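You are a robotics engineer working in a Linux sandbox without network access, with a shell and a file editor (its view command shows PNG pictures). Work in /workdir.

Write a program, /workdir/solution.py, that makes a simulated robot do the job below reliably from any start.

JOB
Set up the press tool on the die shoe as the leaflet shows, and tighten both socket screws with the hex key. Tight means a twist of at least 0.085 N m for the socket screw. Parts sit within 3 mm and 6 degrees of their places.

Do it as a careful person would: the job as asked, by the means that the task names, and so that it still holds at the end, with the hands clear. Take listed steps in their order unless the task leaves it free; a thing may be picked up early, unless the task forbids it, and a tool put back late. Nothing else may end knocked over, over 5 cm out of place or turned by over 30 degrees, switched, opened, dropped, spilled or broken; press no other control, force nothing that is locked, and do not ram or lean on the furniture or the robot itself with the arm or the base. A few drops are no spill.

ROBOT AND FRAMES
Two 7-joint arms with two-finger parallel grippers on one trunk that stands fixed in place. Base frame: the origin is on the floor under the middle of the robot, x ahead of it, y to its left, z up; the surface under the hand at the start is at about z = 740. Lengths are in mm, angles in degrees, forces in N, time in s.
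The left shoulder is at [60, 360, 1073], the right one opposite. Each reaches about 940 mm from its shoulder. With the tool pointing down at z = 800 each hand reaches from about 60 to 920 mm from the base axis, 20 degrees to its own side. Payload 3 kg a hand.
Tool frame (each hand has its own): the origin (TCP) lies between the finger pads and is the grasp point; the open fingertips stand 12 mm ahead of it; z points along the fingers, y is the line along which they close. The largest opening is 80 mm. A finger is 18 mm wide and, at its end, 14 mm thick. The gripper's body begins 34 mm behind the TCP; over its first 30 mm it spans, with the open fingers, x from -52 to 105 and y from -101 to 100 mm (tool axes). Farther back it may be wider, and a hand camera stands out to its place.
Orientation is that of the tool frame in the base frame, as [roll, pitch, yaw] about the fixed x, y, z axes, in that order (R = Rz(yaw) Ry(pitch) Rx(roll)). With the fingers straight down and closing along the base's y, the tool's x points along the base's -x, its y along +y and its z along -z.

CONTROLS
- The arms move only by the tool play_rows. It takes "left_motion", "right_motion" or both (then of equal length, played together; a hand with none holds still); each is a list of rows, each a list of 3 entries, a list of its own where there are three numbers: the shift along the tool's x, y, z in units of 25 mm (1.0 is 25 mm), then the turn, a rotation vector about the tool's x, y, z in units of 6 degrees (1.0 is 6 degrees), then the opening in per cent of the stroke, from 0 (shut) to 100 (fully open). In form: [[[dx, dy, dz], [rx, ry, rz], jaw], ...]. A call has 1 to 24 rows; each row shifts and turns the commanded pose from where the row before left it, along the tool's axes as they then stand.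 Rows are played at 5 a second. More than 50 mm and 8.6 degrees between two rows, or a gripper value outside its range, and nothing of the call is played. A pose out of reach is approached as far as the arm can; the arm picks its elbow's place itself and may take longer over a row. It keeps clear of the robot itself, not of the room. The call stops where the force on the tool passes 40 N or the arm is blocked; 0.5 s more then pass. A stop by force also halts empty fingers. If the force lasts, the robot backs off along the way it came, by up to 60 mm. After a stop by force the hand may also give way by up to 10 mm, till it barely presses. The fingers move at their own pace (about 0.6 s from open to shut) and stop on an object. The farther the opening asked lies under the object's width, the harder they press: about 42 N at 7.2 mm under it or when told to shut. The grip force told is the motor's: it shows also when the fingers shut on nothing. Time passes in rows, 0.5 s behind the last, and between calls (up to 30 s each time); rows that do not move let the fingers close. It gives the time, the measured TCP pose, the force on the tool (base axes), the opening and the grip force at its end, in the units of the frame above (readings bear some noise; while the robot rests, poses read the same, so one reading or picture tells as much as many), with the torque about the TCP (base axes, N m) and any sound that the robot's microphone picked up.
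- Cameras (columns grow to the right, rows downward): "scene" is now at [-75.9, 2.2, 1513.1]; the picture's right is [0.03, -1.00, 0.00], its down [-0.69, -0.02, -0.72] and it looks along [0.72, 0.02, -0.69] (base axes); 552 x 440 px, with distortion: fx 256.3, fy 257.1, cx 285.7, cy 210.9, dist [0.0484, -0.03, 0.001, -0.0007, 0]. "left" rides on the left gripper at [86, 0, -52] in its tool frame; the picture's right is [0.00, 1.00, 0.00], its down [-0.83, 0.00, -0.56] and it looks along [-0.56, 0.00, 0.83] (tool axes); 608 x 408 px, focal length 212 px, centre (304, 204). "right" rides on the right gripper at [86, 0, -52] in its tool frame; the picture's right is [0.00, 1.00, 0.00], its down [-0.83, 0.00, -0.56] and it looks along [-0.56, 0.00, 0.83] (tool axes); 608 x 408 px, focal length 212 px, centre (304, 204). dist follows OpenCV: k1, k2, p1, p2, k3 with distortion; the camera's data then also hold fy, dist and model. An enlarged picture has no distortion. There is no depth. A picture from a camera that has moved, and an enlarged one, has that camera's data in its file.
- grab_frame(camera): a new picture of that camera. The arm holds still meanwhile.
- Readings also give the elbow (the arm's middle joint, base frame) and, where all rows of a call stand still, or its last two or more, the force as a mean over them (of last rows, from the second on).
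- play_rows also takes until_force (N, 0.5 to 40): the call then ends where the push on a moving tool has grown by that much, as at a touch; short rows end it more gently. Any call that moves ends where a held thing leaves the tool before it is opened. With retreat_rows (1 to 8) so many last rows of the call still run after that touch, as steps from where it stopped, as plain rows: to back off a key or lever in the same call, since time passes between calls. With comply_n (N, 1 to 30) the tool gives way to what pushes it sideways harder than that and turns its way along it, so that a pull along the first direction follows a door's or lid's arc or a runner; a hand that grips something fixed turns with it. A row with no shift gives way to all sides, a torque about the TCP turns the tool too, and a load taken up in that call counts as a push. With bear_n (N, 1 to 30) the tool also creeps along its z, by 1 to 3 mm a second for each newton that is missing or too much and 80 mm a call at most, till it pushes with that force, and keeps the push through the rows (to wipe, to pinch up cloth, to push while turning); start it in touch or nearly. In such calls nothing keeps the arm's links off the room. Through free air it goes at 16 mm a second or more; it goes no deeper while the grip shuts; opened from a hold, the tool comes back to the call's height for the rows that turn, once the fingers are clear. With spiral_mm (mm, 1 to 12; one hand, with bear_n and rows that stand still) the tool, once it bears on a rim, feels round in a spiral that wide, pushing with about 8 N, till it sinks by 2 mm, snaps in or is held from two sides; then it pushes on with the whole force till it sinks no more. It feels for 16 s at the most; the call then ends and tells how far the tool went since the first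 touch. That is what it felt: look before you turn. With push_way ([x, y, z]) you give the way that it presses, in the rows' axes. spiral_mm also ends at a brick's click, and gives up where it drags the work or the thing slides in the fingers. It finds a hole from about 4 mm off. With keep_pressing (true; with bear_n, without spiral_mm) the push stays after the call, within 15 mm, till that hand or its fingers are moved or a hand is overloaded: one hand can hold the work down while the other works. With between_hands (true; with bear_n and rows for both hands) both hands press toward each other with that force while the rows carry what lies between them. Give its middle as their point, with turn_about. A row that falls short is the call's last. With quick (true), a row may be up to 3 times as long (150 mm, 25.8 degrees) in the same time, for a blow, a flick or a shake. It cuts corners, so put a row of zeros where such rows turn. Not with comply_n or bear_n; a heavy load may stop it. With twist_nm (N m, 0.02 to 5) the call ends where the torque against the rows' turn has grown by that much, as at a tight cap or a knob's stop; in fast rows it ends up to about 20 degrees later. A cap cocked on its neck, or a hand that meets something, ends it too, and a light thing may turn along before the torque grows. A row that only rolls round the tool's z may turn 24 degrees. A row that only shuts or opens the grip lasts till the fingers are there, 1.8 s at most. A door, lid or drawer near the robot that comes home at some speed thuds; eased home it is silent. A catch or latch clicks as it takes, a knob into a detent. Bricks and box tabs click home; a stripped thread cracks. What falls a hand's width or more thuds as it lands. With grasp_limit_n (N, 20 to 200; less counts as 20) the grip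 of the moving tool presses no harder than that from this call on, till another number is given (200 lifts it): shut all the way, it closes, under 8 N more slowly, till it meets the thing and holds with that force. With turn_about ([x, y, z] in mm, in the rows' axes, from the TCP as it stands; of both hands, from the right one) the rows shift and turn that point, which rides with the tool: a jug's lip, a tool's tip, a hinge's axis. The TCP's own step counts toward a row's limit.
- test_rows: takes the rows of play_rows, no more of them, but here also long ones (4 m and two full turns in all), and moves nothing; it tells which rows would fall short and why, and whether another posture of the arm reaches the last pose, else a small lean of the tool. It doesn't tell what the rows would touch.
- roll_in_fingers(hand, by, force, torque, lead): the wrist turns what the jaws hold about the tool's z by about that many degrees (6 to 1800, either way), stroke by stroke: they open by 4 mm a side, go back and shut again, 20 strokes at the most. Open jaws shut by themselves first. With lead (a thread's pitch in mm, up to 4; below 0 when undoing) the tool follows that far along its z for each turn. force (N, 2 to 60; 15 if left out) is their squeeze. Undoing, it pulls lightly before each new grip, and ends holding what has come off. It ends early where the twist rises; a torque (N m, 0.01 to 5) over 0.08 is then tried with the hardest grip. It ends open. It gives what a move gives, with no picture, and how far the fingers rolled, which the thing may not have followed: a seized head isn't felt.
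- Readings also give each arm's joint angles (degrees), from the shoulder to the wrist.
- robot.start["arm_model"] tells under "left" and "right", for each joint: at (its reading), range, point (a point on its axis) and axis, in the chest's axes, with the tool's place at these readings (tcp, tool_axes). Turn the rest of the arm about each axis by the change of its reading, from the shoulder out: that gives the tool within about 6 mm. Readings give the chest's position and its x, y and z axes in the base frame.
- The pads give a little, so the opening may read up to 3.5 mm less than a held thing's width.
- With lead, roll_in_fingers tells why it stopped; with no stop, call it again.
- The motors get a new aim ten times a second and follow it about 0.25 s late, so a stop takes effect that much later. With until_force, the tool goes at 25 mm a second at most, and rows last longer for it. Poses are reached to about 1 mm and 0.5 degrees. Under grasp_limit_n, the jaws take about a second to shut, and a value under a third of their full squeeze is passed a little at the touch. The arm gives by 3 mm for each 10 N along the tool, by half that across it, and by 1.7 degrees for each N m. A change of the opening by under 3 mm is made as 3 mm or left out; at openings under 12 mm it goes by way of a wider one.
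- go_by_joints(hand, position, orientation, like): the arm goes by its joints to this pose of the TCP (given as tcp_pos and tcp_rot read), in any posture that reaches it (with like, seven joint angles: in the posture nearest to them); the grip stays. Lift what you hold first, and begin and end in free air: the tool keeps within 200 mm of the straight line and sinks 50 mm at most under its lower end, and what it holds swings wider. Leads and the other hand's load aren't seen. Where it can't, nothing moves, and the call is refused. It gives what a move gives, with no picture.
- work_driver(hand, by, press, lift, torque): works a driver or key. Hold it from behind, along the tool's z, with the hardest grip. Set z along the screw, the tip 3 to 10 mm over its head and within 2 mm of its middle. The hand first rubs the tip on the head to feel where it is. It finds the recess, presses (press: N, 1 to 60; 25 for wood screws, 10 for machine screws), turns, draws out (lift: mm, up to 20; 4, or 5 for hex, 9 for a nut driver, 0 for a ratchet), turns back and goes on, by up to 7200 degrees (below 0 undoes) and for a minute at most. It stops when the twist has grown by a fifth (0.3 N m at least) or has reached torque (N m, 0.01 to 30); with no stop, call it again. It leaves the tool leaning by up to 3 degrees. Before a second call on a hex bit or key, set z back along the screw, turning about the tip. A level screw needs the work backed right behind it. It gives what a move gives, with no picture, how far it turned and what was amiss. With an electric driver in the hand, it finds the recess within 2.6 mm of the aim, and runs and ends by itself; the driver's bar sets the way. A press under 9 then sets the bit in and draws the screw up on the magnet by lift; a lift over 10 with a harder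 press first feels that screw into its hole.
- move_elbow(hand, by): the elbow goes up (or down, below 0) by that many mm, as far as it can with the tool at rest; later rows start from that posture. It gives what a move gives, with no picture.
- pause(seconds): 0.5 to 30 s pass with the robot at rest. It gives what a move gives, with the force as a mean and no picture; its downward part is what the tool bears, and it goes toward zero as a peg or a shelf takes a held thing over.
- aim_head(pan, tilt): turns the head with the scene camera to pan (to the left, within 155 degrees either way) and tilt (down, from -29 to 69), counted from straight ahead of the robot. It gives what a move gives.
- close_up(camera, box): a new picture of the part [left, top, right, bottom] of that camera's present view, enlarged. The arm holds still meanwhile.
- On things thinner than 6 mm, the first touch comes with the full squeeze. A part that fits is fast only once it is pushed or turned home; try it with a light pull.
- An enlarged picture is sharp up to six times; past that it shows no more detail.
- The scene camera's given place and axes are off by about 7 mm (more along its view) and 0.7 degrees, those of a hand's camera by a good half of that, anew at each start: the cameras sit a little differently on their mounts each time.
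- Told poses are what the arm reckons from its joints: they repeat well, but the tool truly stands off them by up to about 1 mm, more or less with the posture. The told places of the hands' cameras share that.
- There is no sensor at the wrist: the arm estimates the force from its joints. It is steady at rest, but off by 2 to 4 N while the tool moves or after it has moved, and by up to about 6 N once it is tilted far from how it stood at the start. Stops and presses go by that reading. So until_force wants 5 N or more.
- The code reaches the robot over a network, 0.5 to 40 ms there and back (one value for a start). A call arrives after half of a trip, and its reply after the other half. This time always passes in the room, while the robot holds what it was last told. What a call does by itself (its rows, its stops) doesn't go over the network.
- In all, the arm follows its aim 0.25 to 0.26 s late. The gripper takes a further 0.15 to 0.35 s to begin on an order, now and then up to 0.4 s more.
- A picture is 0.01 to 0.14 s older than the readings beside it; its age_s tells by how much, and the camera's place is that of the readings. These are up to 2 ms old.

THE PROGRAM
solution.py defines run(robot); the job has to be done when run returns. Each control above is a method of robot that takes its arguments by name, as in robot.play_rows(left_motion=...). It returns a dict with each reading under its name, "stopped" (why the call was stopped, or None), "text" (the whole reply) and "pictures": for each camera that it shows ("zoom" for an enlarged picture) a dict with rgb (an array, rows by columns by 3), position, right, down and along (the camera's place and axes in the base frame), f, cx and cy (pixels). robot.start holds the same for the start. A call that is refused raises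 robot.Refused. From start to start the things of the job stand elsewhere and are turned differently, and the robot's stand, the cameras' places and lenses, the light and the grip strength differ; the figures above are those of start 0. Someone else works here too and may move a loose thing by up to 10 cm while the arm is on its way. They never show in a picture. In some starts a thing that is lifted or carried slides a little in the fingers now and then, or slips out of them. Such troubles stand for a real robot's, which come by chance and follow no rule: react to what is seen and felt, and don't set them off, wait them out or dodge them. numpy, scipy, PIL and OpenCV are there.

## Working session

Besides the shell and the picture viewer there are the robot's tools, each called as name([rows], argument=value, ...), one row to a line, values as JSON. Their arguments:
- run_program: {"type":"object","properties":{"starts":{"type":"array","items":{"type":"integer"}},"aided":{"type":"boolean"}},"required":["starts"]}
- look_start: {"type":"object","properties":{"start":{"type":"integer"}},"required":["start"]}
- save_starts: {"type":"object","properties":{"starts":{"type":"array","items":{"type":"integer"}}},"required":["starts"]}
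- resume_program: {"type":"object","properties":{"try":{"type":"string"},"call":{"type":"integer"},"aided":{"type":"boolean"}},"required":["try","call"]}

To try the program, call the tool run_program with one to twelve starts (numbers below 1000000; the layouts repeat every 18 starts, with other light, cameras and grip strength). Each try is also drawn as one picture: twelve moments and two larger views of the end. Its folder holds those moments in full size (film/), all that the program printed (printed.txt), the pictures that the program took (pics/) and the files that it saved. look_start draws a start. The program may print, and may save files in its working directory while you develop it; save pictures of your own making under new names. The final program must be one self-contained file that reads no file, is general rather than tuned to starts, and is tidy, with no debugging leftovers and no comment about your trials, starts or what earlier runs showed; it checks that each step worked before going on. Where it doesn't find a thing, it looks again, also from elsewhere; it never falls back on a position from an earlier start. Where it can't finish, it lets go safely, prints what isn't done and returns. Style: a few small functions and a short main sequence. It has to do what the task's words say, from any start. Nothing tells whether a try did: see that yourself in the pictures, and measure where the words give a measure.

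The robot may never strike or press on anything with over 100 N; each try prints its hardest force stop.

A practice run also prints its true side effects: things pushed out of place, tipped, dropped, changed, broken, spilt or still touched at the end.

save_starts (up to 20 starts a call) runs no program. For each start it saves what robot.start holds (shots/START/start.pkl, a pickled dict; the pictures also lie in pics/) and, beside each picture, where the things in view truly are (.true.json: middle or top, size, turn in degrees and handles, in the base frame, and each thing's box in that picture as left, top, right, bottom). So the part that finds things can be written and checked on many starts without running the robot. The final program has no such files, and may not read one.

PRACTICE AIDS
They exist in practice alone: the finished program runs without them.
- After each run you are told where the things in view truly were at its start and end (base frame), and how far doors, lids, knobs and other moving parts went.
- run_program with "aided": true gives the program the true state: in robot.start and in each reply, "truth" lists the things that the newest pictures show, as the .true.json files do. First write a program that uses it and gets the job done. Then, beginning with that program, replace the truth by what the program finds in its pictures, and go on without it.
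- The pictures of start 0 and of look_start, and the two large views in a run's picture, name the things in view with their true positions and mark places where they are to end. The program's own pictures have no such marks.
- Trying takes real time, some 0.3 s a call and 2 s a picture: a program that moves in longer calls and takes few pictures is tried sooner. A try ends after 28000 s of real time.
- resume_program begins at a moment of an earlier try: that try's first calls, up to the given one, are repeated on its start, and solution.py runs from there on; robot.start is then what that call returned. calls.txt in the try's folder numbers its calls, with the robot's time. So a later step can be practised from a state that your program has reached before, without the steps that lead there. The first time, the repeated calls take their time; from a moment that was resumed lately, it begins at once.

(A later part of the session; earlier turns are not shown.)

```bash
cd /workdir; cat dev/p1_eye.py
```

```text
"""Sets up the press tool on the die shoe in the leaflet's order and tightens its screws with the hex key.

Lengths are in mm, angles in degrees. A pose is (x, y, z of a thing's middle, yaw, pitch of its long axis).
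"""
from collections import namedtuple
from contextlib import contextmanager, suppress
from itertools import product

import cv2
import numpy as np
from scipy import ndimage
from scipy.optimize import least_squares
from scipy.spatial.transform import Rotation

UP = np.array([0., 0., 1.])
BENCH = 740.
BOARD, SHOE_TOP = BENCH + 26, BENCH + 28    # the tops of the parts board and of the die shoe
CLEAR = BENCH + 142                         # with the TCP this high, the hand passes over everything
SOCKET = 4.6                                # how deep the key goes into a screw head
SURE = .28                                  # the least score of a thing that is really there
# Colours against the picture's median: log red/green, log blue/green, log green.
TINTS = {'wood': (0, 0, 0), 'shade': (0, 0, -.5), 'steel': (-.13, .23, .1), 'black': (-.1, .2, -1.1),
         'blue': (-.41, .58, -.2), 'gold': (0, -.55, .25), 'orange': (.25, -.32, 0), 'red': (.69, .15, -.55)}


class Trouble(Exception):
    """A step went wrong and can be tried again."""


class Failure(Exception):
    """The job can't be finished."""


def turn(vector):
    return Rotation.from_rotvec(vector, degrees=True).as_matrix()


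def down(yaw=0., tilt=0.):
    """The tool's axes with the fingers down and the camera toward -x, tilted camera down, then yawed."""
    return turn([0, 0, yaw]) @ turn([0, -tilt, 0]) @ np.diag([-1., 1., -1.])


def axis_of(pose):
    yaw, pitch = np.radians(pose[..., 3]), np.radians(pose[..., 4])
    return np.stack([np.cos(pitch) * np.cos(yaw), np.cos(pitch) * np.sin(yaw), np.sin(pitch)], -1)


# ---- Outlines: rows of edge point (along, across, facing), its tangent, and the end from which it shows (0: any)

Shape = namedtuple('Shape', 'length width height round grain edges slope', defaults=[0])    # slope: its pitch when it lies flat


def columns(*values):
    return np.stack(np.broadcast_arrays(*values), 1).astype(np.float32)


def circle(radius):
    angles = np.linspace(0, 2 * np.pi, int(2 * radius) * 2 + 4, endpoint=False) + .1
    return radius * np.cos(angles), radius * np.sin(angles), -np.sin(angles), np.cos(angles)


def turned(profile, bore=0):
    """A round part from its profile of (depth under the top, radius)."""
    length, edges = profile[-1][0], []
    for (d0, r0), (d1, r1) in zip(profile, profile[1:]):
        depths = np.arange(d0 + .75, d1, max(1.5, length / 40))
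        radii = np.interp(depths, [d0, d1], [r0, r1])
        edges += [columns(length / 2 - depths, side * radii, 0, 1, side * (r0 - r1) / (d1 - d0), 0, 0)
                  for side in (-1, 1) if d1 - d0 > 1.5]
    rims = {depth: max(r for d, r in profile if d == depth) for depth, _ in profile}
    for depth, radius, outer in [(d, r, True) for d, r in rims.items()] + [(0, bore, False), (length, bore, False)]:
        y, z, ty, tz = circle(radius)
        rim = columns(length / 2 - depth, y, z, 0, ty, tz, np.where((z > 0) & outer, 0, 1 if depth < 2 else -1))
        edges.append(rim[(radius > 0) & ((z > 0) | (depth < 2) | (depth == length))])
    return Shape(length, 2 * max(rims.values()), length, True, 1.4, np.vstack(edges), 85 * (rims[0] - rims[length]) / length)


def dowel(radius, length, face, chamfer, bore=0):
    """A round part that is chamfered alike at both ends. A slender chamfer shows no rim where it begins."""
    shape = turned([(0, face), (chamfer, radius), (length - chamfer, radius), (length, face)], bore)
    return shape._replace(edges=shape.edges[(shape.edges[:, 3] != 0) | (abs(shape.edges[:, 0]) > length / 2 - 1.5)])


def lines(*ends):
    """Straight edges, each given as its two ends and the end of the thing from which it shows."""
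    return np.vstack([columns(*np.linspace(a, b, max(14, int(np.ptp([a, b], axis=0).max() / 6))).T, *np.subtract(b, a) / np.linalg.norm(np.subtract(b, a)), end) for a, b, end in ends])


def plate(length, width, height, holes):
    """The top face of a plate with holes at (along, across, radius)."""
    x, y, z = length / 2, width / 2, height / 2
    edges = [lines(((5 - x, s * y, z), (x - 5, s * y, z), 0), ((s * x, 5 - y, z), (s * x, y - 5, z), 0)) for s in (-1, 1)]
    for along, across, radius in holes:
        x, y, tx, ty = circle(radius)
        edges.append(columns(along + x, across + y, z, tx, ty, 0, 0))
    return Shape(length, width, height, False, 3., np.vstack(edges))


def ring(radius):
    """The rim of a hole."""
    x, y, tx, ty = circle(2 * radius)
    return Shape(2 * radius, 2 * radius, 0, False, .7, columns(x / 2, y / 2, 0, tx, ty, 0, 0))


def above(shape, depth):
    """What shows of an upright round part that stands so deep in a hole."""
    return shape._replace(edges=shape.edges[shape.edges[:, 0] > depth - shape.length / 2])


# ---- Seeing

class View:
    """A picture with its camera."""

    def __init__(self, rgb, pos, axes, f, centre):
        self.rgb, self.pos, self.axes, self.f, self.centre, self.cache = rgb, pos, axes, f, np.array(centre), {}

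    def project(self, points):
        q = (np.asarray(points) - self.pos) @ self.axes
        return self.centre + self.f * q[..., :2] / np.maximum(q[..., 2:], 1.)

    def edges(self, shrink):
        """Each pixel's edge direction as a doubled angle, weighted by how clear the edge is, and a layer of ones."""
        if shrink not in self.cache:
            image = np.log(self.rgb + 20., dtype=np.float32)
            image = cv2.resize(image, None, fx=1 / shrink, fy=1 / shrink, interpolation=cv2.INTER_AREA)
            image = cv2.GaussianBlur(image, (0, 0), .8)
            slope = (cv2.Sobel(image, -1, 1, 0) + 1j * cv2.Sobel(image, -1, 0, 1)) / 8
            field = (slope ** 2).sum(2) / (ndimage.maximum_filter((abs(slope) ** 2).sum(2), 3) + .04 ** 2)
            self.cache[shrink] = np.dstack([field.real, field.imag, np.ones(field.shape)]).astype(np.float32)
        return self.cache[shrink]

    def mask(self, tints):
        """The pixels that have one of the tints, and a layer of ones."""
        if 'labels' not in self.cache:
            image = (cv2.GaussianBlur(self.rgb, (0, 0), .8) + 8.) / (np.median(self.rgb, (0, 1)) + 8.)
            red, green, blue = np.log(image, dtype=np.float32).transpose(2, 0, 1)
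            gaps = [(red - green - r) ** 2 + (blue - green - b) ** 2 + .09 * (green - g) ** 2 for r, b, g in TINTS.values()]
            self.cache['labels'] = np.argmin(gaps, 0)
        mask = np.isin(self.cache['labels'], [list(TINTS).index(tint) for tint in tints.split()])
        return np.dstack([mask, np.ones(mask.shape)]).astype(np.float32)


def lookup(image, pixels):
    return cv2.remap(image, (pixels - .5).astype(np.float32), None, cv2.INTER_LINEAR)


def score(views, shape, poses, grain):
    """How well the outline lies on the pictures' edges at each of the poses, from 0 to 1."""
    if len(poses) > 2000:
        return np.concatenate([score(views, shape, poses[i:i + 2000], grain) for i in range(0, len(poses), 2000)])
    total = seen = wanted = 0
    along, edges = axis_of(poses), shape.edges[::int(np.ceil(grain))]
    for view in views:
        eye = view.pos - poses[:, :3]
        across = np.cross(eye if shape.round else UP, along)
        across /= np.linalg.norm(across, axis=1, keepdims=True) + 1e-9
        frame = (np.stack([along, across, np.cross(along, across)], 1) @ view.axes).astype(np.float32)
        points = edges[:, :3] @ frame - (eye @ view.axes).astype(np.float32)[:, None]
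        tangents = edges[:, 3:6] @ frame
        rays = points[..., :2] / np.maximum(points[..., 2:], 1)
        tx, ty = (tangents[..., i] - rays[..., i] * tangents[..., 2] for i in (0, 1))
        shrink = 2 ** max(0, round(2 * np.log2(grain * view.f / np.linalg.norm(eye, axis=1).mean())) / 2)
        field = lookup(view.edges(shrink), (rays * view.f + view.centre) / shrink)
        match = (field[..., 0] * (ty * ty - tx * tx) - field[..., 1] * 2 * tx * ty) / (tx * tx + ty * ty + 1e-9)
        shown = edges[:, 6] * (eye * along).sum(1, keepdims=True) >= 0
        total, seen, wanted = total + (match * shown).sum(1), seen + (field[..., 2] * shown).sum(1), wanted + shown.sum(1)
    return total / np.maximum(seen, .6 * wanted)


def fit(views, shape, guess, spans, fine=.15):
    """The best pose within the spans round a guess, searched from coarse to fine, and its score."""
    random = np.random.default_rng(0)
    spans = np.array(spans, float)
    per_mm = np.r_[1, 1, 1, [115 / shape.length] * 2] * (spans > 0)
    count = int(np.clip(np.prod(2 * spans[spans > 0] / per_mm[spans > 0] / shape.grain + 1), 200, 100000))
    poses = guess + random.uniform(-1, 1, (count, 5)) * spans
    for step in np.geomspace(shape.grain, fine / 4, 10):
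        scores = score(views, shape, poses, max(step, fine))
        best = poses[np.argsort(-scores)[:12]]
        poses = np.vstack([best, np.repeat(best, 4 * np.count_nonzero(spans), 0)])
        poses[12:] += random.normal(0, .7 * step, poses[12:].shape) * per_mm
    return best[0], scores.max()


def fit_lying(views, shape, guess, spans, fine=.15):
    """As fit, either end up. The score also asks for both sides and the ends, which a mere straight edge lacks."""
    guesses = guess, guess * [1, 1, 1, 1, -1] + [0, 0, 0, 180, 2 * shape.slope]
    pose, match = max((fit(views, shape, guess, spans, fine) for guess in guesses), key=lambda result: result[1])
    if not shape.round:
        return pose, match
    side = np.sign(shape.edges[:, 1]) * shape.edges[:, 3]
    return pose, .6 * (match + min(score(views, shape._replace(edges=shape.edges[side == s]), pose[None], 2 * fine)[0] for s in (-1, 0, 1)))


def fit_leaning(views, shape, foot):
    """As fit_lying, for a round part that leans any way with its foot near the point."""
    raised = shape._replace(edges=shape.edges + np.float32([shape.length / 2, 0, 0, 0, 0, 0, 0]))
    pose, _ = fit(views, raised, np.r_[foot, 0, 55], [3, 3, 2, 180, 30], .4)
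    return fit_lying(views, shape, pose + np.r_[axis_of(pose) * shape.length / 2, 0, 0], [1, 1, 1, 2, 2], .4)


def tinted(views, tints, points):
    """The share of the views that show one of the tints at each point of a grid."""
    hits = sum(lookup(view.mask(tints), view.project(points)) for view in views)
    return hits[..., 0] / np.maximum(hits[..., 1], 2)


class Ground:
    """How high things stand on the bench, from blocks given as (x, y, top, yaw, length, width)."""

    def __init__(self, blocks):
        self.heights = np.full((1600, 1300), BENCH, np.float32)
        for x, y, top, yaw, length, width in sorted(blocks, key=lambda block: block[2]):
            cv2.fillConvexPoly(self.heights, np.int32(cv2.boxPoints(((x, y + 800), (length, width), yaw))), top)

    def at(self, points, heights=None):
        return (self.heights if heights is None else heights)[(points[..., 1] + 800).astype(int), points[..., 0].astype(int)]

    def around(self, centre, half, step):
        """A grid of points on the ground."""
        grid = np.dstack(np.meshgrid(*(np.arange(c - h, c + h, step) for c, h in zip(centre, half))))
        return np.dstack([grid, self.at(grid)])

    def propped(self, feet, yaw, length, steepest):
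        """The poses of a straight line that has its lower end at one of the feet and rests on what lies in its way."""
        reach = np.linspace(1, length - 3, 24)
        rises = self.at(feet[:, None] + np.outer(reach, turn([0, 0, yaw])[:, 0])) - feet[:, 2:]
        poses = columns(*feet.T, yaw, np.degrees(np.minimum(np.arctan2(rises, reach), np.arccos(reach / length)).max(1)))
        poses[:, :3] += axis_of(poses) * length / 2
        return poses[(poses[:, 2] > self.at(poses) + 2) & (poses[:, 4] < steepest)]

    def route(self, start, goal, radius, shoe):
        """The corners of the way round the shoe on which a load of that radius hangs least high over the ground."""
        random = np.random.default_rng(0)
        corners = np.tile(np.linspace(start, goal, 4), (900, 1, 1))
        corners[:, 1:3] += random.uniform(-90, 90, (900, 2, 3)) * random.random((900, 1, 1))
        corners[:, 1:3, 0] = corners[:, 1:3, 0].clip(goal[0] - 30, max(start[0], goal[0] + 60))
        points = np.linspace(corners[:, :-1], corners[:, 1:], 25, axis=2)
        falls = self.at(points, ndimage.maximum_filter(self.heights, int(2 * radius))) - self.at(points) + 12
        falls += 100 * (abs(points[..., :2] - shoe[:2]) < (75, 145)).all(-1)
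        return corners[(falls.mean(2) * np.linalg.norm(np.diff(corners[..., :2], axis=1), axis=2)).sum(1).argmin()]


def search(views, tints, shape, ground, area, pitch, lift):
    """The best few poses, with their scores, at the places that have about the right colour, so far over the ground."""
    step, height = shape.grain, shape.width if shape.round and not pitch else shape.height
    grid, yaws = ground.around(*area, step), np.arange(0, 1 if pitch else 180, step * 115 / shape.length)
    places = grid[ndimage.gaussian_filter(tinted(views, tints, grid + (lift + height) * UP), shape.width / step / 4) > .12]
    places = places[places[:, 2] == BOARD] if lift else places
    poses = [columns(*(places + lift * UP).T, yaw, pitch) for yaw in yaws]
    if not pitch and not lift:
        poses += [ground.propped(places, yaw, shape.length, 78 if shape.round else 30) for yaw in np.r_[yaws, yaws + 180]]
    poses = np.vstack(poses)
    poses[:, :3] += axis_of(poses + [0, 0, 0, 0, 90 - pitch]) * height / 2
    scores, found = score(views, shape, poses, step) if len(poses) else [], []
    while len(found) < 4 and len(poses):
        guess = poses[scores.argmax()]
        found.append(fit(views, shape, guess, [2, 2, 2, 0, 0], .4) if pitch else fit_lying(views, shape, guess, [2, 2, 1.5 * step, 3, 3], .4))
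        apart = np.linalg.norm(poses[:, :2] - guess[:2], axis=1) > max(shape.width, 0 if pitch else shape.length / 2)
        poses, scores = poses[apart], scores[apart]
    return found


# ---- The parts. hold: how much of the top the fingers take; sunk: how deep it stands in its holder; mouth and foot:
# the heights over the shoe where its foot meets its guide and where it ends; hole: that guide's radius

class Part(namedtuple('Part', 'name tints shape hold sunk mouth foot hole')):
    __eq__, __hash__ = object.__eq__, object.__hash__


SMALL_BUTTON = Part('small die button', 'steel black', dowel(8.5, 24, 7.3, 1.25, 4.1), 7.5, 0, 0, -14, 8.7)
LARGE_BUTTON = Part('large die button', 'steel black', dowel(11, 24, 9.8, 1.25, 6.6), 7.5, 0, 0, -14, 11.2)
PIN = Part('gauge pin', 'black', dowel(4, 38, 3, 1.9), 12, 21, 0, -14, 4.2)
PILLAR = Part('guide pillar', 'steel', dowel(6, 110, 4.2, 3.3), 18, 21, 0, -23, 6.15)
SPRING = Part('die spring', 'blue', turned([(0, 10.5), (29.7, 10.5)], 7.4), 9, 0, 87, 15, 0)
SMALL_PUNCH = Part('small punch', 'gold', turned([(0, 6.5), (9, 6.5), (9, 4), (52, 4)]), 8, 21, 55.4, 12.4, 4.3)
LARGE_PUNCH = Part('large punch', 'gold', turned([(0, 9), (9, 9), (9, 6.3), (52, 6.3)]), 8, 21, 55.4, 12.4, 6.8)
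SCREW = Part('socket screw', 'black', turned([(0, 4.85), (6, 4.85), (6, 3), (30, 3)], 2.7), 7, 15, 71, 54.5, 3.3)
GUIDE_HOLES = [(58, 0, 6.8), (-58, 0, 6.8)]
PUNCH_HOLES = [(26, 0, 4.3), (0, 0, 6.8), (-26, 0, 4.3)]
STRIPPER = Part('stripper plate', 'gold', plate(148, 44, 5, GUIDE_HOLES + PUNCH_HOLES), 7, 0, 87, 10, 0)
PUNCH_PLATE = Part('punch plate', 'steel', plate(148, 44, 10, GUIDE_HOLES + PUNCH_HOLES + [(41, 0, 2.7), (-41, 0, 2.7)]), 12, 0, 87, 45.4, 0)
SHANK_PLATE = Part('shank plate', 'red', plate(148, 44, 7, GUIDE_HOLES + [(41, 0, 3.3), (-41, 0, 3.3)]), 9, 0, 87, 64.4, 0)
BUTTONS = SMALL_BUTTON, LARGE_BUTTON
PLATES = STRIPPER, PUNCH_PLATE, SHANK_PLATE
HANDLE = Part('hex key', 'orange gold', Shape(70, 16, 16, False, 1.4, np.vstack([lines(
    ((-28, 8 * s, 5.5), (28, 8 * s, 5.5), 0), ((-33.7 * s, -4, 7.75), (-33.7 * s, 4, 7.75), s),
    ((34.5 * s, -4, -7), (34.5 * s, 4, -7), s)) for s in (-1, 1)])), 17, 0, 0, 0, 3)
# The key when it lies on its side, from the middle of its handle along its shaft.
FALLEN_KEY = HANDLE._replace(shape=Shape(190, 5.8, 16, False, 1.4, np.vstack([lines(
    ((8 * s, -28, 5.5), (8 * s, 28, 5.5), 0), ((-12, 2.85 * s, 0), (-50, 2.85 * s, 0), 0),
    ((-52, 2.85 * s, 0), (-90, 2.85 * s, 0), 0)) for s in (-1, 1)]), 2))
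# The held key from its tip: the end of the shaft, and the far edge of the handle, which tells how low it hangs.
KEY_TIP = Shape(95, 5.8, 95, True, .6, np.vstack([lines(
    ((0, 0, 1.3), (0, 1.3 * s, 1.3), 0), ((0, 1.5 * s, 0), (2, 2.85 * s, 0), 0), ((2, 2.85 * s, 0), (12, 2.85 * s, 0), 0),
    ((102.75, 0, -33.7), (102.75, 4 * s, -33.7), 0)) for s in (-1, 1)]))
SHOE_HOLES = np.array([(58, 0, 6.15), (26, 0, 8.7), (0, 0, 11.2), (-26, 0, 8.7), (-58, 0, 6.15), (45, -40, 4.2), (-45, -40, 4.2)])
SHOE = plate(200, 120, 0, SHOE_HOLES)
# What is fixed round the shoe, as (x, y, top, length along y, width): itself, the two boards and the plates' rests.
FIXED = [(0, 0, SHOE_TOP, 200, 120), (-38, -250, BOARD, 220, 294), (-38, 240, BENCH + 10, 176, 244),
         *((x, 240, BENCH + 22, 110, 26) for x in (-120, -35, 50))]
# The room behind them in which the leaflet may stand; it leans back by 30 degrees.
LEAFLET = [(foot + 100 + .58 * height, y, BENCH + height + 5, length, 200)
           for foot, y, length in ((80, 90, 450), (130, -225, 180)) for height in range(0, 260, 10)]
TAPS = np.array([(0, 0), (1, 0), (-1, 0), (0, .8), (0, -.8), (2, 0), (-2, 0), (1.2, .9), (-1.2, -.9), (1.2, -.9), (-1.2, .9)])
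PLAN = [(SMALL_BUTTON, 0, 26), (SMALL_BUTTON, 0, -26), (LARGE_BUTTON, 0, 0), (PIN, 40, 45), (PIN, 40, -45),
        (PILLAR, 0, 58), (PILLAR, 0, -58), (STRIPPER, 0, 0), (SPRING, 0, 58), (SPRING, 0, -58), (PUNCH_PLATE, 0, 0),
        (SMALL_PUNCH, 0, 26), (SMALL_PUNCH, 0, -26), (LARGE_PUNCH, 0, 0), (SHANK_PLATE, 0, 0), (SCREW, 0, 41), (SCREW, 0, -41)]
```

```bash
cd /workdir; sed -n 222,280p dev/p3_job.py; cat dev/mk.sh; cat dev/wrap.py; cat dev/h1.py; cat dev/ed.py; cat /tmp/g.py
```

```text
            if len(tried) > 3 or any(np.linalg.norm(tcp - t) < 1 and opening > o - 8 for t, o in tried):
                continue
            note('grasp', arm.side, tcp, yaw, opening)
            tried.append((tcp, opening))
            arm.jaw = opening
            if abs(arm.wrap(yaw) - arm.yaw) > 12:
                arm.rise(arm.clear(tcp))
            arm.move([*tcp[:2], arm.pos[2]], yaw)
            short = arm.lower(tcp, 8)
            note('short %.1f' % short)
            if short < (thing.part.hold - 3 if thing.part in PLATES else 3):
                break
            arm.rise(height)
        else:
            if not thing.upright:
                self.mirages += [thing] * thing.lying
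                self.drag(arm, thing)
            raise Trouble(f'the fingers meet something beside the {thing.part.name}')
        arm.grip(0)
        length, width = thing.part.shape[:2]
        if arm.width < (2 if thing.lying else max(2, opening - 20)):
            self.mirages.append(thing)
            raise Trouble(f'the fingers did not get the {thing.part.name}')
        arm.held = min(arm.width, 4.5) if thing.lying else arm.width
        arm.load = np.maximum(width, length * (np.ones(2) if thing.lying else abs(axis_of(thing.pose) @ arm.rot)[:2])) / 2
        arm.tip = arm.rot.T @ (2 * thing.pose[:3] - thing.top - arm.pos) * [not thing.upright and thing.part is not SHANK_PLATE, 0, 1]

    def pick(self, part, takers):
        """Finds a loose part of the kind and grips it. Returns the arm and the thing as it lies."""
        for thing in self.candidates(part):
            arm = self.use(min(self.arms, key=lambda arm: np.linalg.norm(arm.outward(thing.top)) + (
                5000 if not arm.reaches(thing.top) else 100 * takers.get(self.other(arm), 10) if thing.lying else 1000 * (arm not in takers))))
            self.things = [t for t in self.things if t is not thing]
            for _, yaw, arm.jaw in self.grasps(arm, thing)[:1]:
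                thing = self.inspect(arm, thing, yaw, thing.top[2] + 50)
                if thing.part.name == part.name and thing.score > SURE:
                    self.take(arm, thing, self.grasps(arm, thing))
                    return arm, thing
                self.things += [thing] * int(thing.score > SURE)
        raise Failure(f'the {part.name} is not in sight')

    def carry(self, arm, goal, yaw, sag=0.):
        """Takes what the hand holds to over the goal: low over the ground, and by the open bench in front of the shoe."""
        ground, yaw, front = self.obstacles(), arm.wrap(yaw), np.r_[min(goal[0], arm.shoe[0] - 100), goal[1:]]
        corners = np.vstack([ground.route(arm.point, front, min(arm.load) + 18, arm.shoe), goal])
        marks = np.r_[0, np.linalg.norm(np.diff(corners[:, :2], axis=0), axis=1).cumsum()]
        count = int(max(marks[-1] / 16, np.linalg.norm(arm.angles(goal, yaw) - arm.angles()) / 6)) + 2
        path = np.stack([np.interp(np.linspace(0, marks[-1], count), marks, values) for values in corners.T], 1)
        lean = max(arm.lean(point, arm.tip[2]) for point in corners)
        boxes = np.vstack([hand(arm.width) - [arm.tip[0], arm.tip[0], 0, 2 * lean - arm.tip[2]], [-arm.load[0], *arm.load, -sag]])
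        for point, heading in zip(path, np.linspace(arm.yaw, yaw, count)):
            beside, under = gaps(point, heading, boxes, ground.around(point, (150, 150), 3).reshape(-1, 3))
            point[2] += 9 - under[beside < 10].min()
        ahead = np.arange(count) - np.arange(count)[:, None]
        path[:, 2] = (path[:, 2] - np.maximum(0, np.maximum(22 * (ahead - 1), -8 * (ahead + 1)))).max(1)
        note('carry', corners[:, :2].round().tolist(), (path[:, 2] - ground.at(path)).round().astype(int).tolist())
        arm.rise(path[0, 2], 7)
        if arm.point[2] > path[0, 2] + 8:
            arm.lower(path[0], 10)
#!/bin/bash
# mk.sh [test snippet]: builds the logging version
cd /workdir; cat dev/p1_eye.py dev/p2_arm.py dev/p3_job.py dev/wrap.py $1 > solution.py; python3 -c "import solution"


# ==== dev wrapper
import pickle, contextlib, sys, time, traceback
np.set_printoptions(precision=2, suppress=True, linewidth=200)
G = dict(wall={}, t0=time.time(), calls=0, t=0, views=[], states={}, truth=[], last=None)
def note(*a): print('  ', G['calls'], *a, flush=True)
class Spy:
    def __init__(s, r): s.r = r; s.start = r.start; s.Refused = r.Refused
    def __getattr__(s, k):
        def f(**kw):
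            t0 = time.time(); rep = getattr(s.r, k)(**kw); G['wall'][k] = G['wall'].get(k, 0) + time.time() - t0; G['calls'] += 1; G['t'] = rep.get('t', G['t']); G['last'] = rep
            if k == 'close_up': G['truth'] = rep.get('truth', [])
            if rep.get('stopped') and not {'until_force', 'twist_nm'} & set(kw) or 'spiral_mm' in kw: note('STOP', str(rep['stopped'])[:150], rep['text'].split('head pan')[1].split('\n', 1)[1:] if 'spiral_mm' in kw else '')
            for side in 'left', 'right':
                q = rep.get(side + '_joint angles')
                if q and int(q[0] / 45) != G.get(side, 0): G[side] = int(q[0] / 45); note('q', side, q, rep[side + '_tcp_pos'])
            if 'out of reach' in rep.get('text', ''): note('SHORT', rep['text'].split('out of reach')[1][:150].split('\n')[0])
            return rep
        return f
_look = Arm.look
def look(s, *a):
    v = _look(s, *a); tag = sys._getframe(1).f_code.co_name
    G['views'].append(dict(rgb=cv2.imencode('.jpg', v.rgb, [1, 97, cv2.IMWRITE_JPEG_SAMPLING_FACTOR, cv2.IMWRITE_JPEG_SAMPLING_FACTOR_444])[1], pos=v.pos, axes=v.axes, f=v.f, centre=v.centre,
        tag='%d %s' % (G['calls'], tag), tp=s.pos, tR=s.rot, truth=G['truth'], tip=s.tip, side=s.side))
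    if s.held and G['truth']:
        t = min(G['truth'], key=lambda t: np.linalg.norm(t['centre'] - s.pos)); note('TRUE in hand', t['name'], (s.rot.T @ (t['centre'] - s.pos)).round(1), t['tilt'], 'w', s.width)
    return v
Arm.look = look
ALL = {p.name: p for p in list(globals().values())[::-1] if isinstance(p, Part)}
def snap(c):
    G['states'][G['calls']] = dict(arms=[{k: v for k, v in a.__dict__.items() if k != 'robot'} for a in c.arms],
        things=[(t.part.name, t.pose, t.score) for t in c.things], built=[(t.part.name, t.pose, t.score) for t in c.built])
def restore(robot, run, call, first=None):
    st = pickle.load(open('/workdir/runs/%s/log.pkl' % run, 'rb'))[-1]['states'][call]; c = Cell(robot); G['calls'] = call; G['last'] = robot.start
    for a, d in zip(c.arms, st['arms']): a.__dict__.update(d)
    c.things, c.built = ([Thing(ALL[n], p, s) for n, p, s in st[k]] for k in ('things', 'built'))
    V = [View(cv2.imdecode(d['rgb'], 1), d['pos'], d['axes'], d['f'], d['centre']) for d in pickle.load(open('/workdir/runs/%s/log.pkl' % (first or run), 'rb'))[:-1] if 'survey' in d['tag']]
    ys = (240, -235) if int((first or run)[:3]) < 44 else (240, 0, -235)
    c.first_views = {c.right.shoe[1] + y: V[4 * i:4 * i + 4] for i, y in enumerate(ys)}
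    return c
def step(f):
    def g(c, *a):
        snap(c); print('==', G['calls'], 't', G['t'], a and (a[0].name, *a[1:]), flush=True); return f(c, *a)
    return g
Cell.install, Cell.tighten = step(Cell.install), step(Cell.tighten)
job = run
def run(robot):
    with open('log.txt', 'w') as f, contextlib.redirect_stdout(f):
        try: job(Spy(robot))
        except Exception: traceback.print_exc(file=f)
        finally: print('END', G['calls'], G['t'], {k: int(v) for k, v in G['wall'].items()}, int(time.time() - G['t0'])); pickle.dump(G['views'] + [dict(states=G['states'])], open('log.pkl', 'wb'))
    print(''.join(l for l in open('log.txt') if l[0] not in ' =')[:1500], end='')
# ==== drop harness
import zlib
D = dict(left=0, n=None, rng=None, cap=10**9, name='')
_take, _play, _survey = Cell.take, Arm.play, Cell.survey
def take(c, arm, thing, grasps):
    _take(c, arm, thing, grasps)
    if D['left'] and D['n'] is None and not thing.lying: D['n'] = int(D['rng'].integers(3, 48))
def play(s, rows, **o):
    if G['calls'] > D['cap']: D['cap'] = 10**9; raise Failure('HARNESS cap')
    if s.held and D['n'] is not None and not o:
        if len(rows) > D['n']:
            k, D['n'] = D['n'], None; D['left'] -= 1
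            rows = (rows + [(0 * UP, 0 * UP)] * 3)[:k + 3]
            rows = [[list(np.divide(a, 25)), list(np.divide(b, 6)), 0 if i < k else min(100, (s.held + 12) / .8)] for i, (a, b) in enumerate(rows)][-24:]
            s.read(s.robot.play_rows(**{s.side + '_motion': rows})); note('DROP', s.point)
            s.held, s.tip = 0., np.zeros(3); raise Trouble('HARNESS drop')
        D['n'] -= len(rows)
    if not s.held: D['n'] = None
    return _play(s, rows, **o)
def survey(c, centre, fallen=None):
    n = len(G['views']); r = _survey(c, centre, fallen)
    if fallen: note('TRUTH', {(*t['centre'], t['yaw'], t['tilt']) for v in G['views'][n:] for t in v['truth'] if t['name'] == fallen.name})
    return r
Cell.take, Arm.play, Cell.survey = take, play, survey
def steps(c, drops, last=17):
    D['rng'] = np.random.default_rng(zlib.crc32(c.right.shoe.tobytes()) + SEED)
    for step in PLAN[len(c.built):last]:
        D['left'] = drops(step[0]); D['cap'] = G['calls'] + 70 + 220 * D['left']
        try: c.install(*step)
        except (Failure, Trouble) as e:
            print('FAILED', step[0].name, e); D['cap'] = 10**9; c.let_go(); c.lost = None
            if step[0] in (PILLAR, SPRING, PUNCH_PLATE, SHANK_PLATE, SCREW): raise
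            c.built.append(Thing(step[0], np.array([0, 0, 0, 0, 90.]), 0))
SEED = 0
def sub(path, a, b):
    s = open(path).read(); assert s.count(a) == 1, (path, a[:60], s.count(a)); open(path, 'w').write(s.replace(a, b))
def between(path, a, b, new):
    s = open(path).read(); i = s.index(a); j = s.index(b, i); open(path, 'w').write(s[:i] + new + s[j:])
P1, P2, P3 = 'dev/p1_eye.py', 'dev/p2_arm.py', 'dev/p3_job.py'
import sys,re; sys.path.insert(0,'/workdir'); sys.path.insert(0,'/workdir/dev')
import solution as S, lg, time, numpy as np
from solution import *
exec(open('/tmp/o.py').read().split('def offline')[0].split('from solution import *')[1])
Arm.travel=lambda *a:None; Cell.use=lambda c,a:a; S.note=lambda *a:None
def off(run,call,part,V,ex):
    L=open(f'/workdir/runs/{run}/log.txt').read(); centre=np.array(re.search(r' %d survey \[([^\]]*)\]'%call,L)[1].split(),float)
    c=restore(R,run,max(k for k in ex['states'] if k<=max(call,min(ex['states'])))); vs=[v for v in V if int(v.tag.split()[0])<=call][-4:]; it=iter(vs)
    Arm.look=lambda s,*a:(lambda v:View(v.rgb,v.pos,v.axes,v.f,v.centre))(next(it))
    t=time.time(); S._survey(c,centre,part)
    print(run,call,'%.0fs'%(time.time()-t),len(c.things),[(*t.pose.round().astype(int).tolist(),round(float(t.score),2)) for t in c.things if not part or t.part.name==part.name],'\n    T',part and {(*t['centre'],t['tilt']) for v in vs for t in v.truth if t['name']==part.name})
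    return c
if __name__=='__main__':
    V,ex=lg.log('040_start8')
    for call,p in (143,SMALL_BUTTON),(304,SMALL_BUTTON),(335,LARGE_BUTTON),(487,PIN),(601,PIN),(710,PILLAR),(756,PILLAR),(50,None): off('040_start8',call,p,V,ex)
```

```bash
cd /workdir; ls; ls -lt runs 2>/dev/null | head; cat dev/lf.sh; nproc
```

```text
dev
pics
runs
shots
solution.py
start0
total 264
drwxr-xr-x 4 agent agent 4096 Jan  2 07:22 043_start17
drwxr-xr-x 4 agent agent 4096 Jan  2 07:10 043_start10
drwxr-xr-x 4 agent agent 4096 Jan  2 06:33 042_start7
drwxr-xr-x 4 agent agent 4096 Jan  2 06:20 041_start7
drwxr-xr-x 4 agent agent 4096 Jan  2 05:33 040_start0
drwxr-xr-x 4 agent agent 4096 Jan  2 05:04 040_start8
drwxr-xr-x 4 agent agent 4096 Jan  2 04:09 039_start7
drwxr-xr-x 4 agent agent 4096 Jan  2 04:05 039_start2
drwxr-xr-x 4 agent agent 4096 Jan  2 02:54 038_start3
#!/bin/bash
# lf.sh RUN from to: condensed log between call numbers
grep -v -E "^ +[0-9]+ (q |TRUE in|cal |shoe |hole|in hand|unw|end |stroke|head|press|grasps${X})" /workdir/runs/$1/log.txt | sed -e 's/\.0\b//g' -e 's/  */ /g' -e 's/\(\.[0-9]\)[0-9]*/\1/g' -e 's/approached as far as the arm can: //' | cut -c1-${W:-190} | awk -v a=$2 -v b=$3 '{n=($1=="==")?$2:$1; if (n ~ /^[0-9]+$/) c=n+0; if (c>=a && c<=b) print}'
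2
```

```bash
cd /workdir; cp -r dev/p1_eye.py dev/p2_arm.py dev/p3_job.py /tmp/; mkdir -p dev/bak/c8; cp dev/p1_eye.py dev/p2_arm.py dev/p3_job.py dev/bak/c8/; sed -n 280,305p dev/p3_job.py; cat /tmp/o.py | head -30; ls /tmp/*.py; cat dev/t0.py | tail -5
```

```text
            arm.lower(path[0], 10)
        if not arm.play(arm.through(path[1:], yaw)):
            raise Trouble('the hand met something on its way')

    def set_down(self, arm, thing):
        """Puts what the hand holds on the free bench in front of the shoe, where both arms reach it."""
        spot = arm.site(-142, 0, BENCH - SHOE_TOP)
        yaw = 90 * round((arm.yaw - thing.pose[3]) / 90) - 90 * (thing.part is FALLEN_KEY) if thing.lying else headings(arm, thing.part)[-1]
        self.carry(arm, spot, yaw, 0 if thing.upright else abs(axis_of(thing.pose)[2]) * thing.part.shape.length / 2)
        arm.lower(spot + 8 * UP)
        arm.lower(spot - 3 * UP, 5, 2)
        note('set down', arm.point)
        self.things.append(Thing(thing.part, np.r_[arm.point + thing.top - thing.pose[:3], 90, 90 * thing.upright], 1.))
        self.lost = None if thing.upright else arm.point
        arm.grip(min(80, arm.width + 14))
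        arm.rise(CLEAR + 20)

    def hand_over(self, giver, thing):
        """Turns a part that was lying upright and lets the other hand take it by its top."""
        taker, part, yaw = self.other(giver), thing.part, -90 * giver.sign
        tilt = np.degrees(np.arccos(-axis_of(thing.pose) @ giver.rot[:, 2]))
        spot = giver.site(-150, 0, max(160, 112 - giver.tip[0]))
        self.carry(giver, spot, yaw, 5)
        giver.tip = giver.tip - [0, 0, part.shape.width / 2]
        giver.move(spot, yaw)
        giver.move(spot, yaw, tilt)
import sys; sys.path.insert(0,'/workdir'); sys.path.insert(0,'/workdir/dev')
import solution as S, lg, time, numpy as np
from solution import *
class R: 
    start={f'{s}_{k}':v for s in('left','right') for k,v in dict(tcp_pos=[600,0,1000],tcp_rot=[180,0,180],gripper_width=80,ft_torque=[0,0,0]).items()}|{'left_joint angles':[0]*7,'right_joint angles':[0]*7}
def offline(run,call,first,fallen,centre):
    V,_=lg.log(run); c=restore(R,run,call); it=iter(V[first:first+4])
    Arm.travel=lambda *a:None; Cell.use=lambda c,a:a
    Arm.look=lambda s,*a:(lambda v:View(v.rgb,v.pos,v.axes,v.f,v.centre))(next(it))
    t=time.time(); S._survey(c,np.array(centre),fallen); print('time',time.time()-t)
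    return c,V
if __name__=='__main__':
    c,V=offline('036_start3',32,11,None,[700,-265,0])
    for t in c.things: print(t.part.name,t.pose,'%.2f'%t.score)
    c,V=offline('036_start2',276,73,STRIPPER,[703,266,0])
    for t in c.things: print(t.part.name,t.pose,'%.2f'%t.score)
    t=[t for t in c.things if t.part is STRIPPER][0]; c.things.remove(t) if 0 else None; c.things=[u for u in c.things if u is not t]
    t0=time.time(); print(c.grasps(c.left,t)[:3],time.time()-t0)
/tmp/cal.py
/tmp/col.py
/tmp/e.py
/tmp/e2.py
/tmp/f.py
/tmp/g.py
/tmp/k.py
/tmp/leaf.py
/tmp/lf.py
/tmp/n.py
/tmp/o.py
/tmp/o2.py
/tmp/p1_eye.py
/tmp/p2_arm.py
/tmp/p3_job.py
/tmp/s.py
/tmp/t.py
/tmp/v.py
        except (Failure, Trouble) as e:
            print('FAILED', step[0].name, e); D['cap'] = 10**9; c.let_go(); c.lost = None
            if step[0] in (PILLAR, SPRING, PUNCH_PLATE, SHANK_PLATE, SCREW): raise
            c.built.append(Thing(step[0], np.array([0, 0, 0, 0, 90.]), 0))
SEED = 0
```

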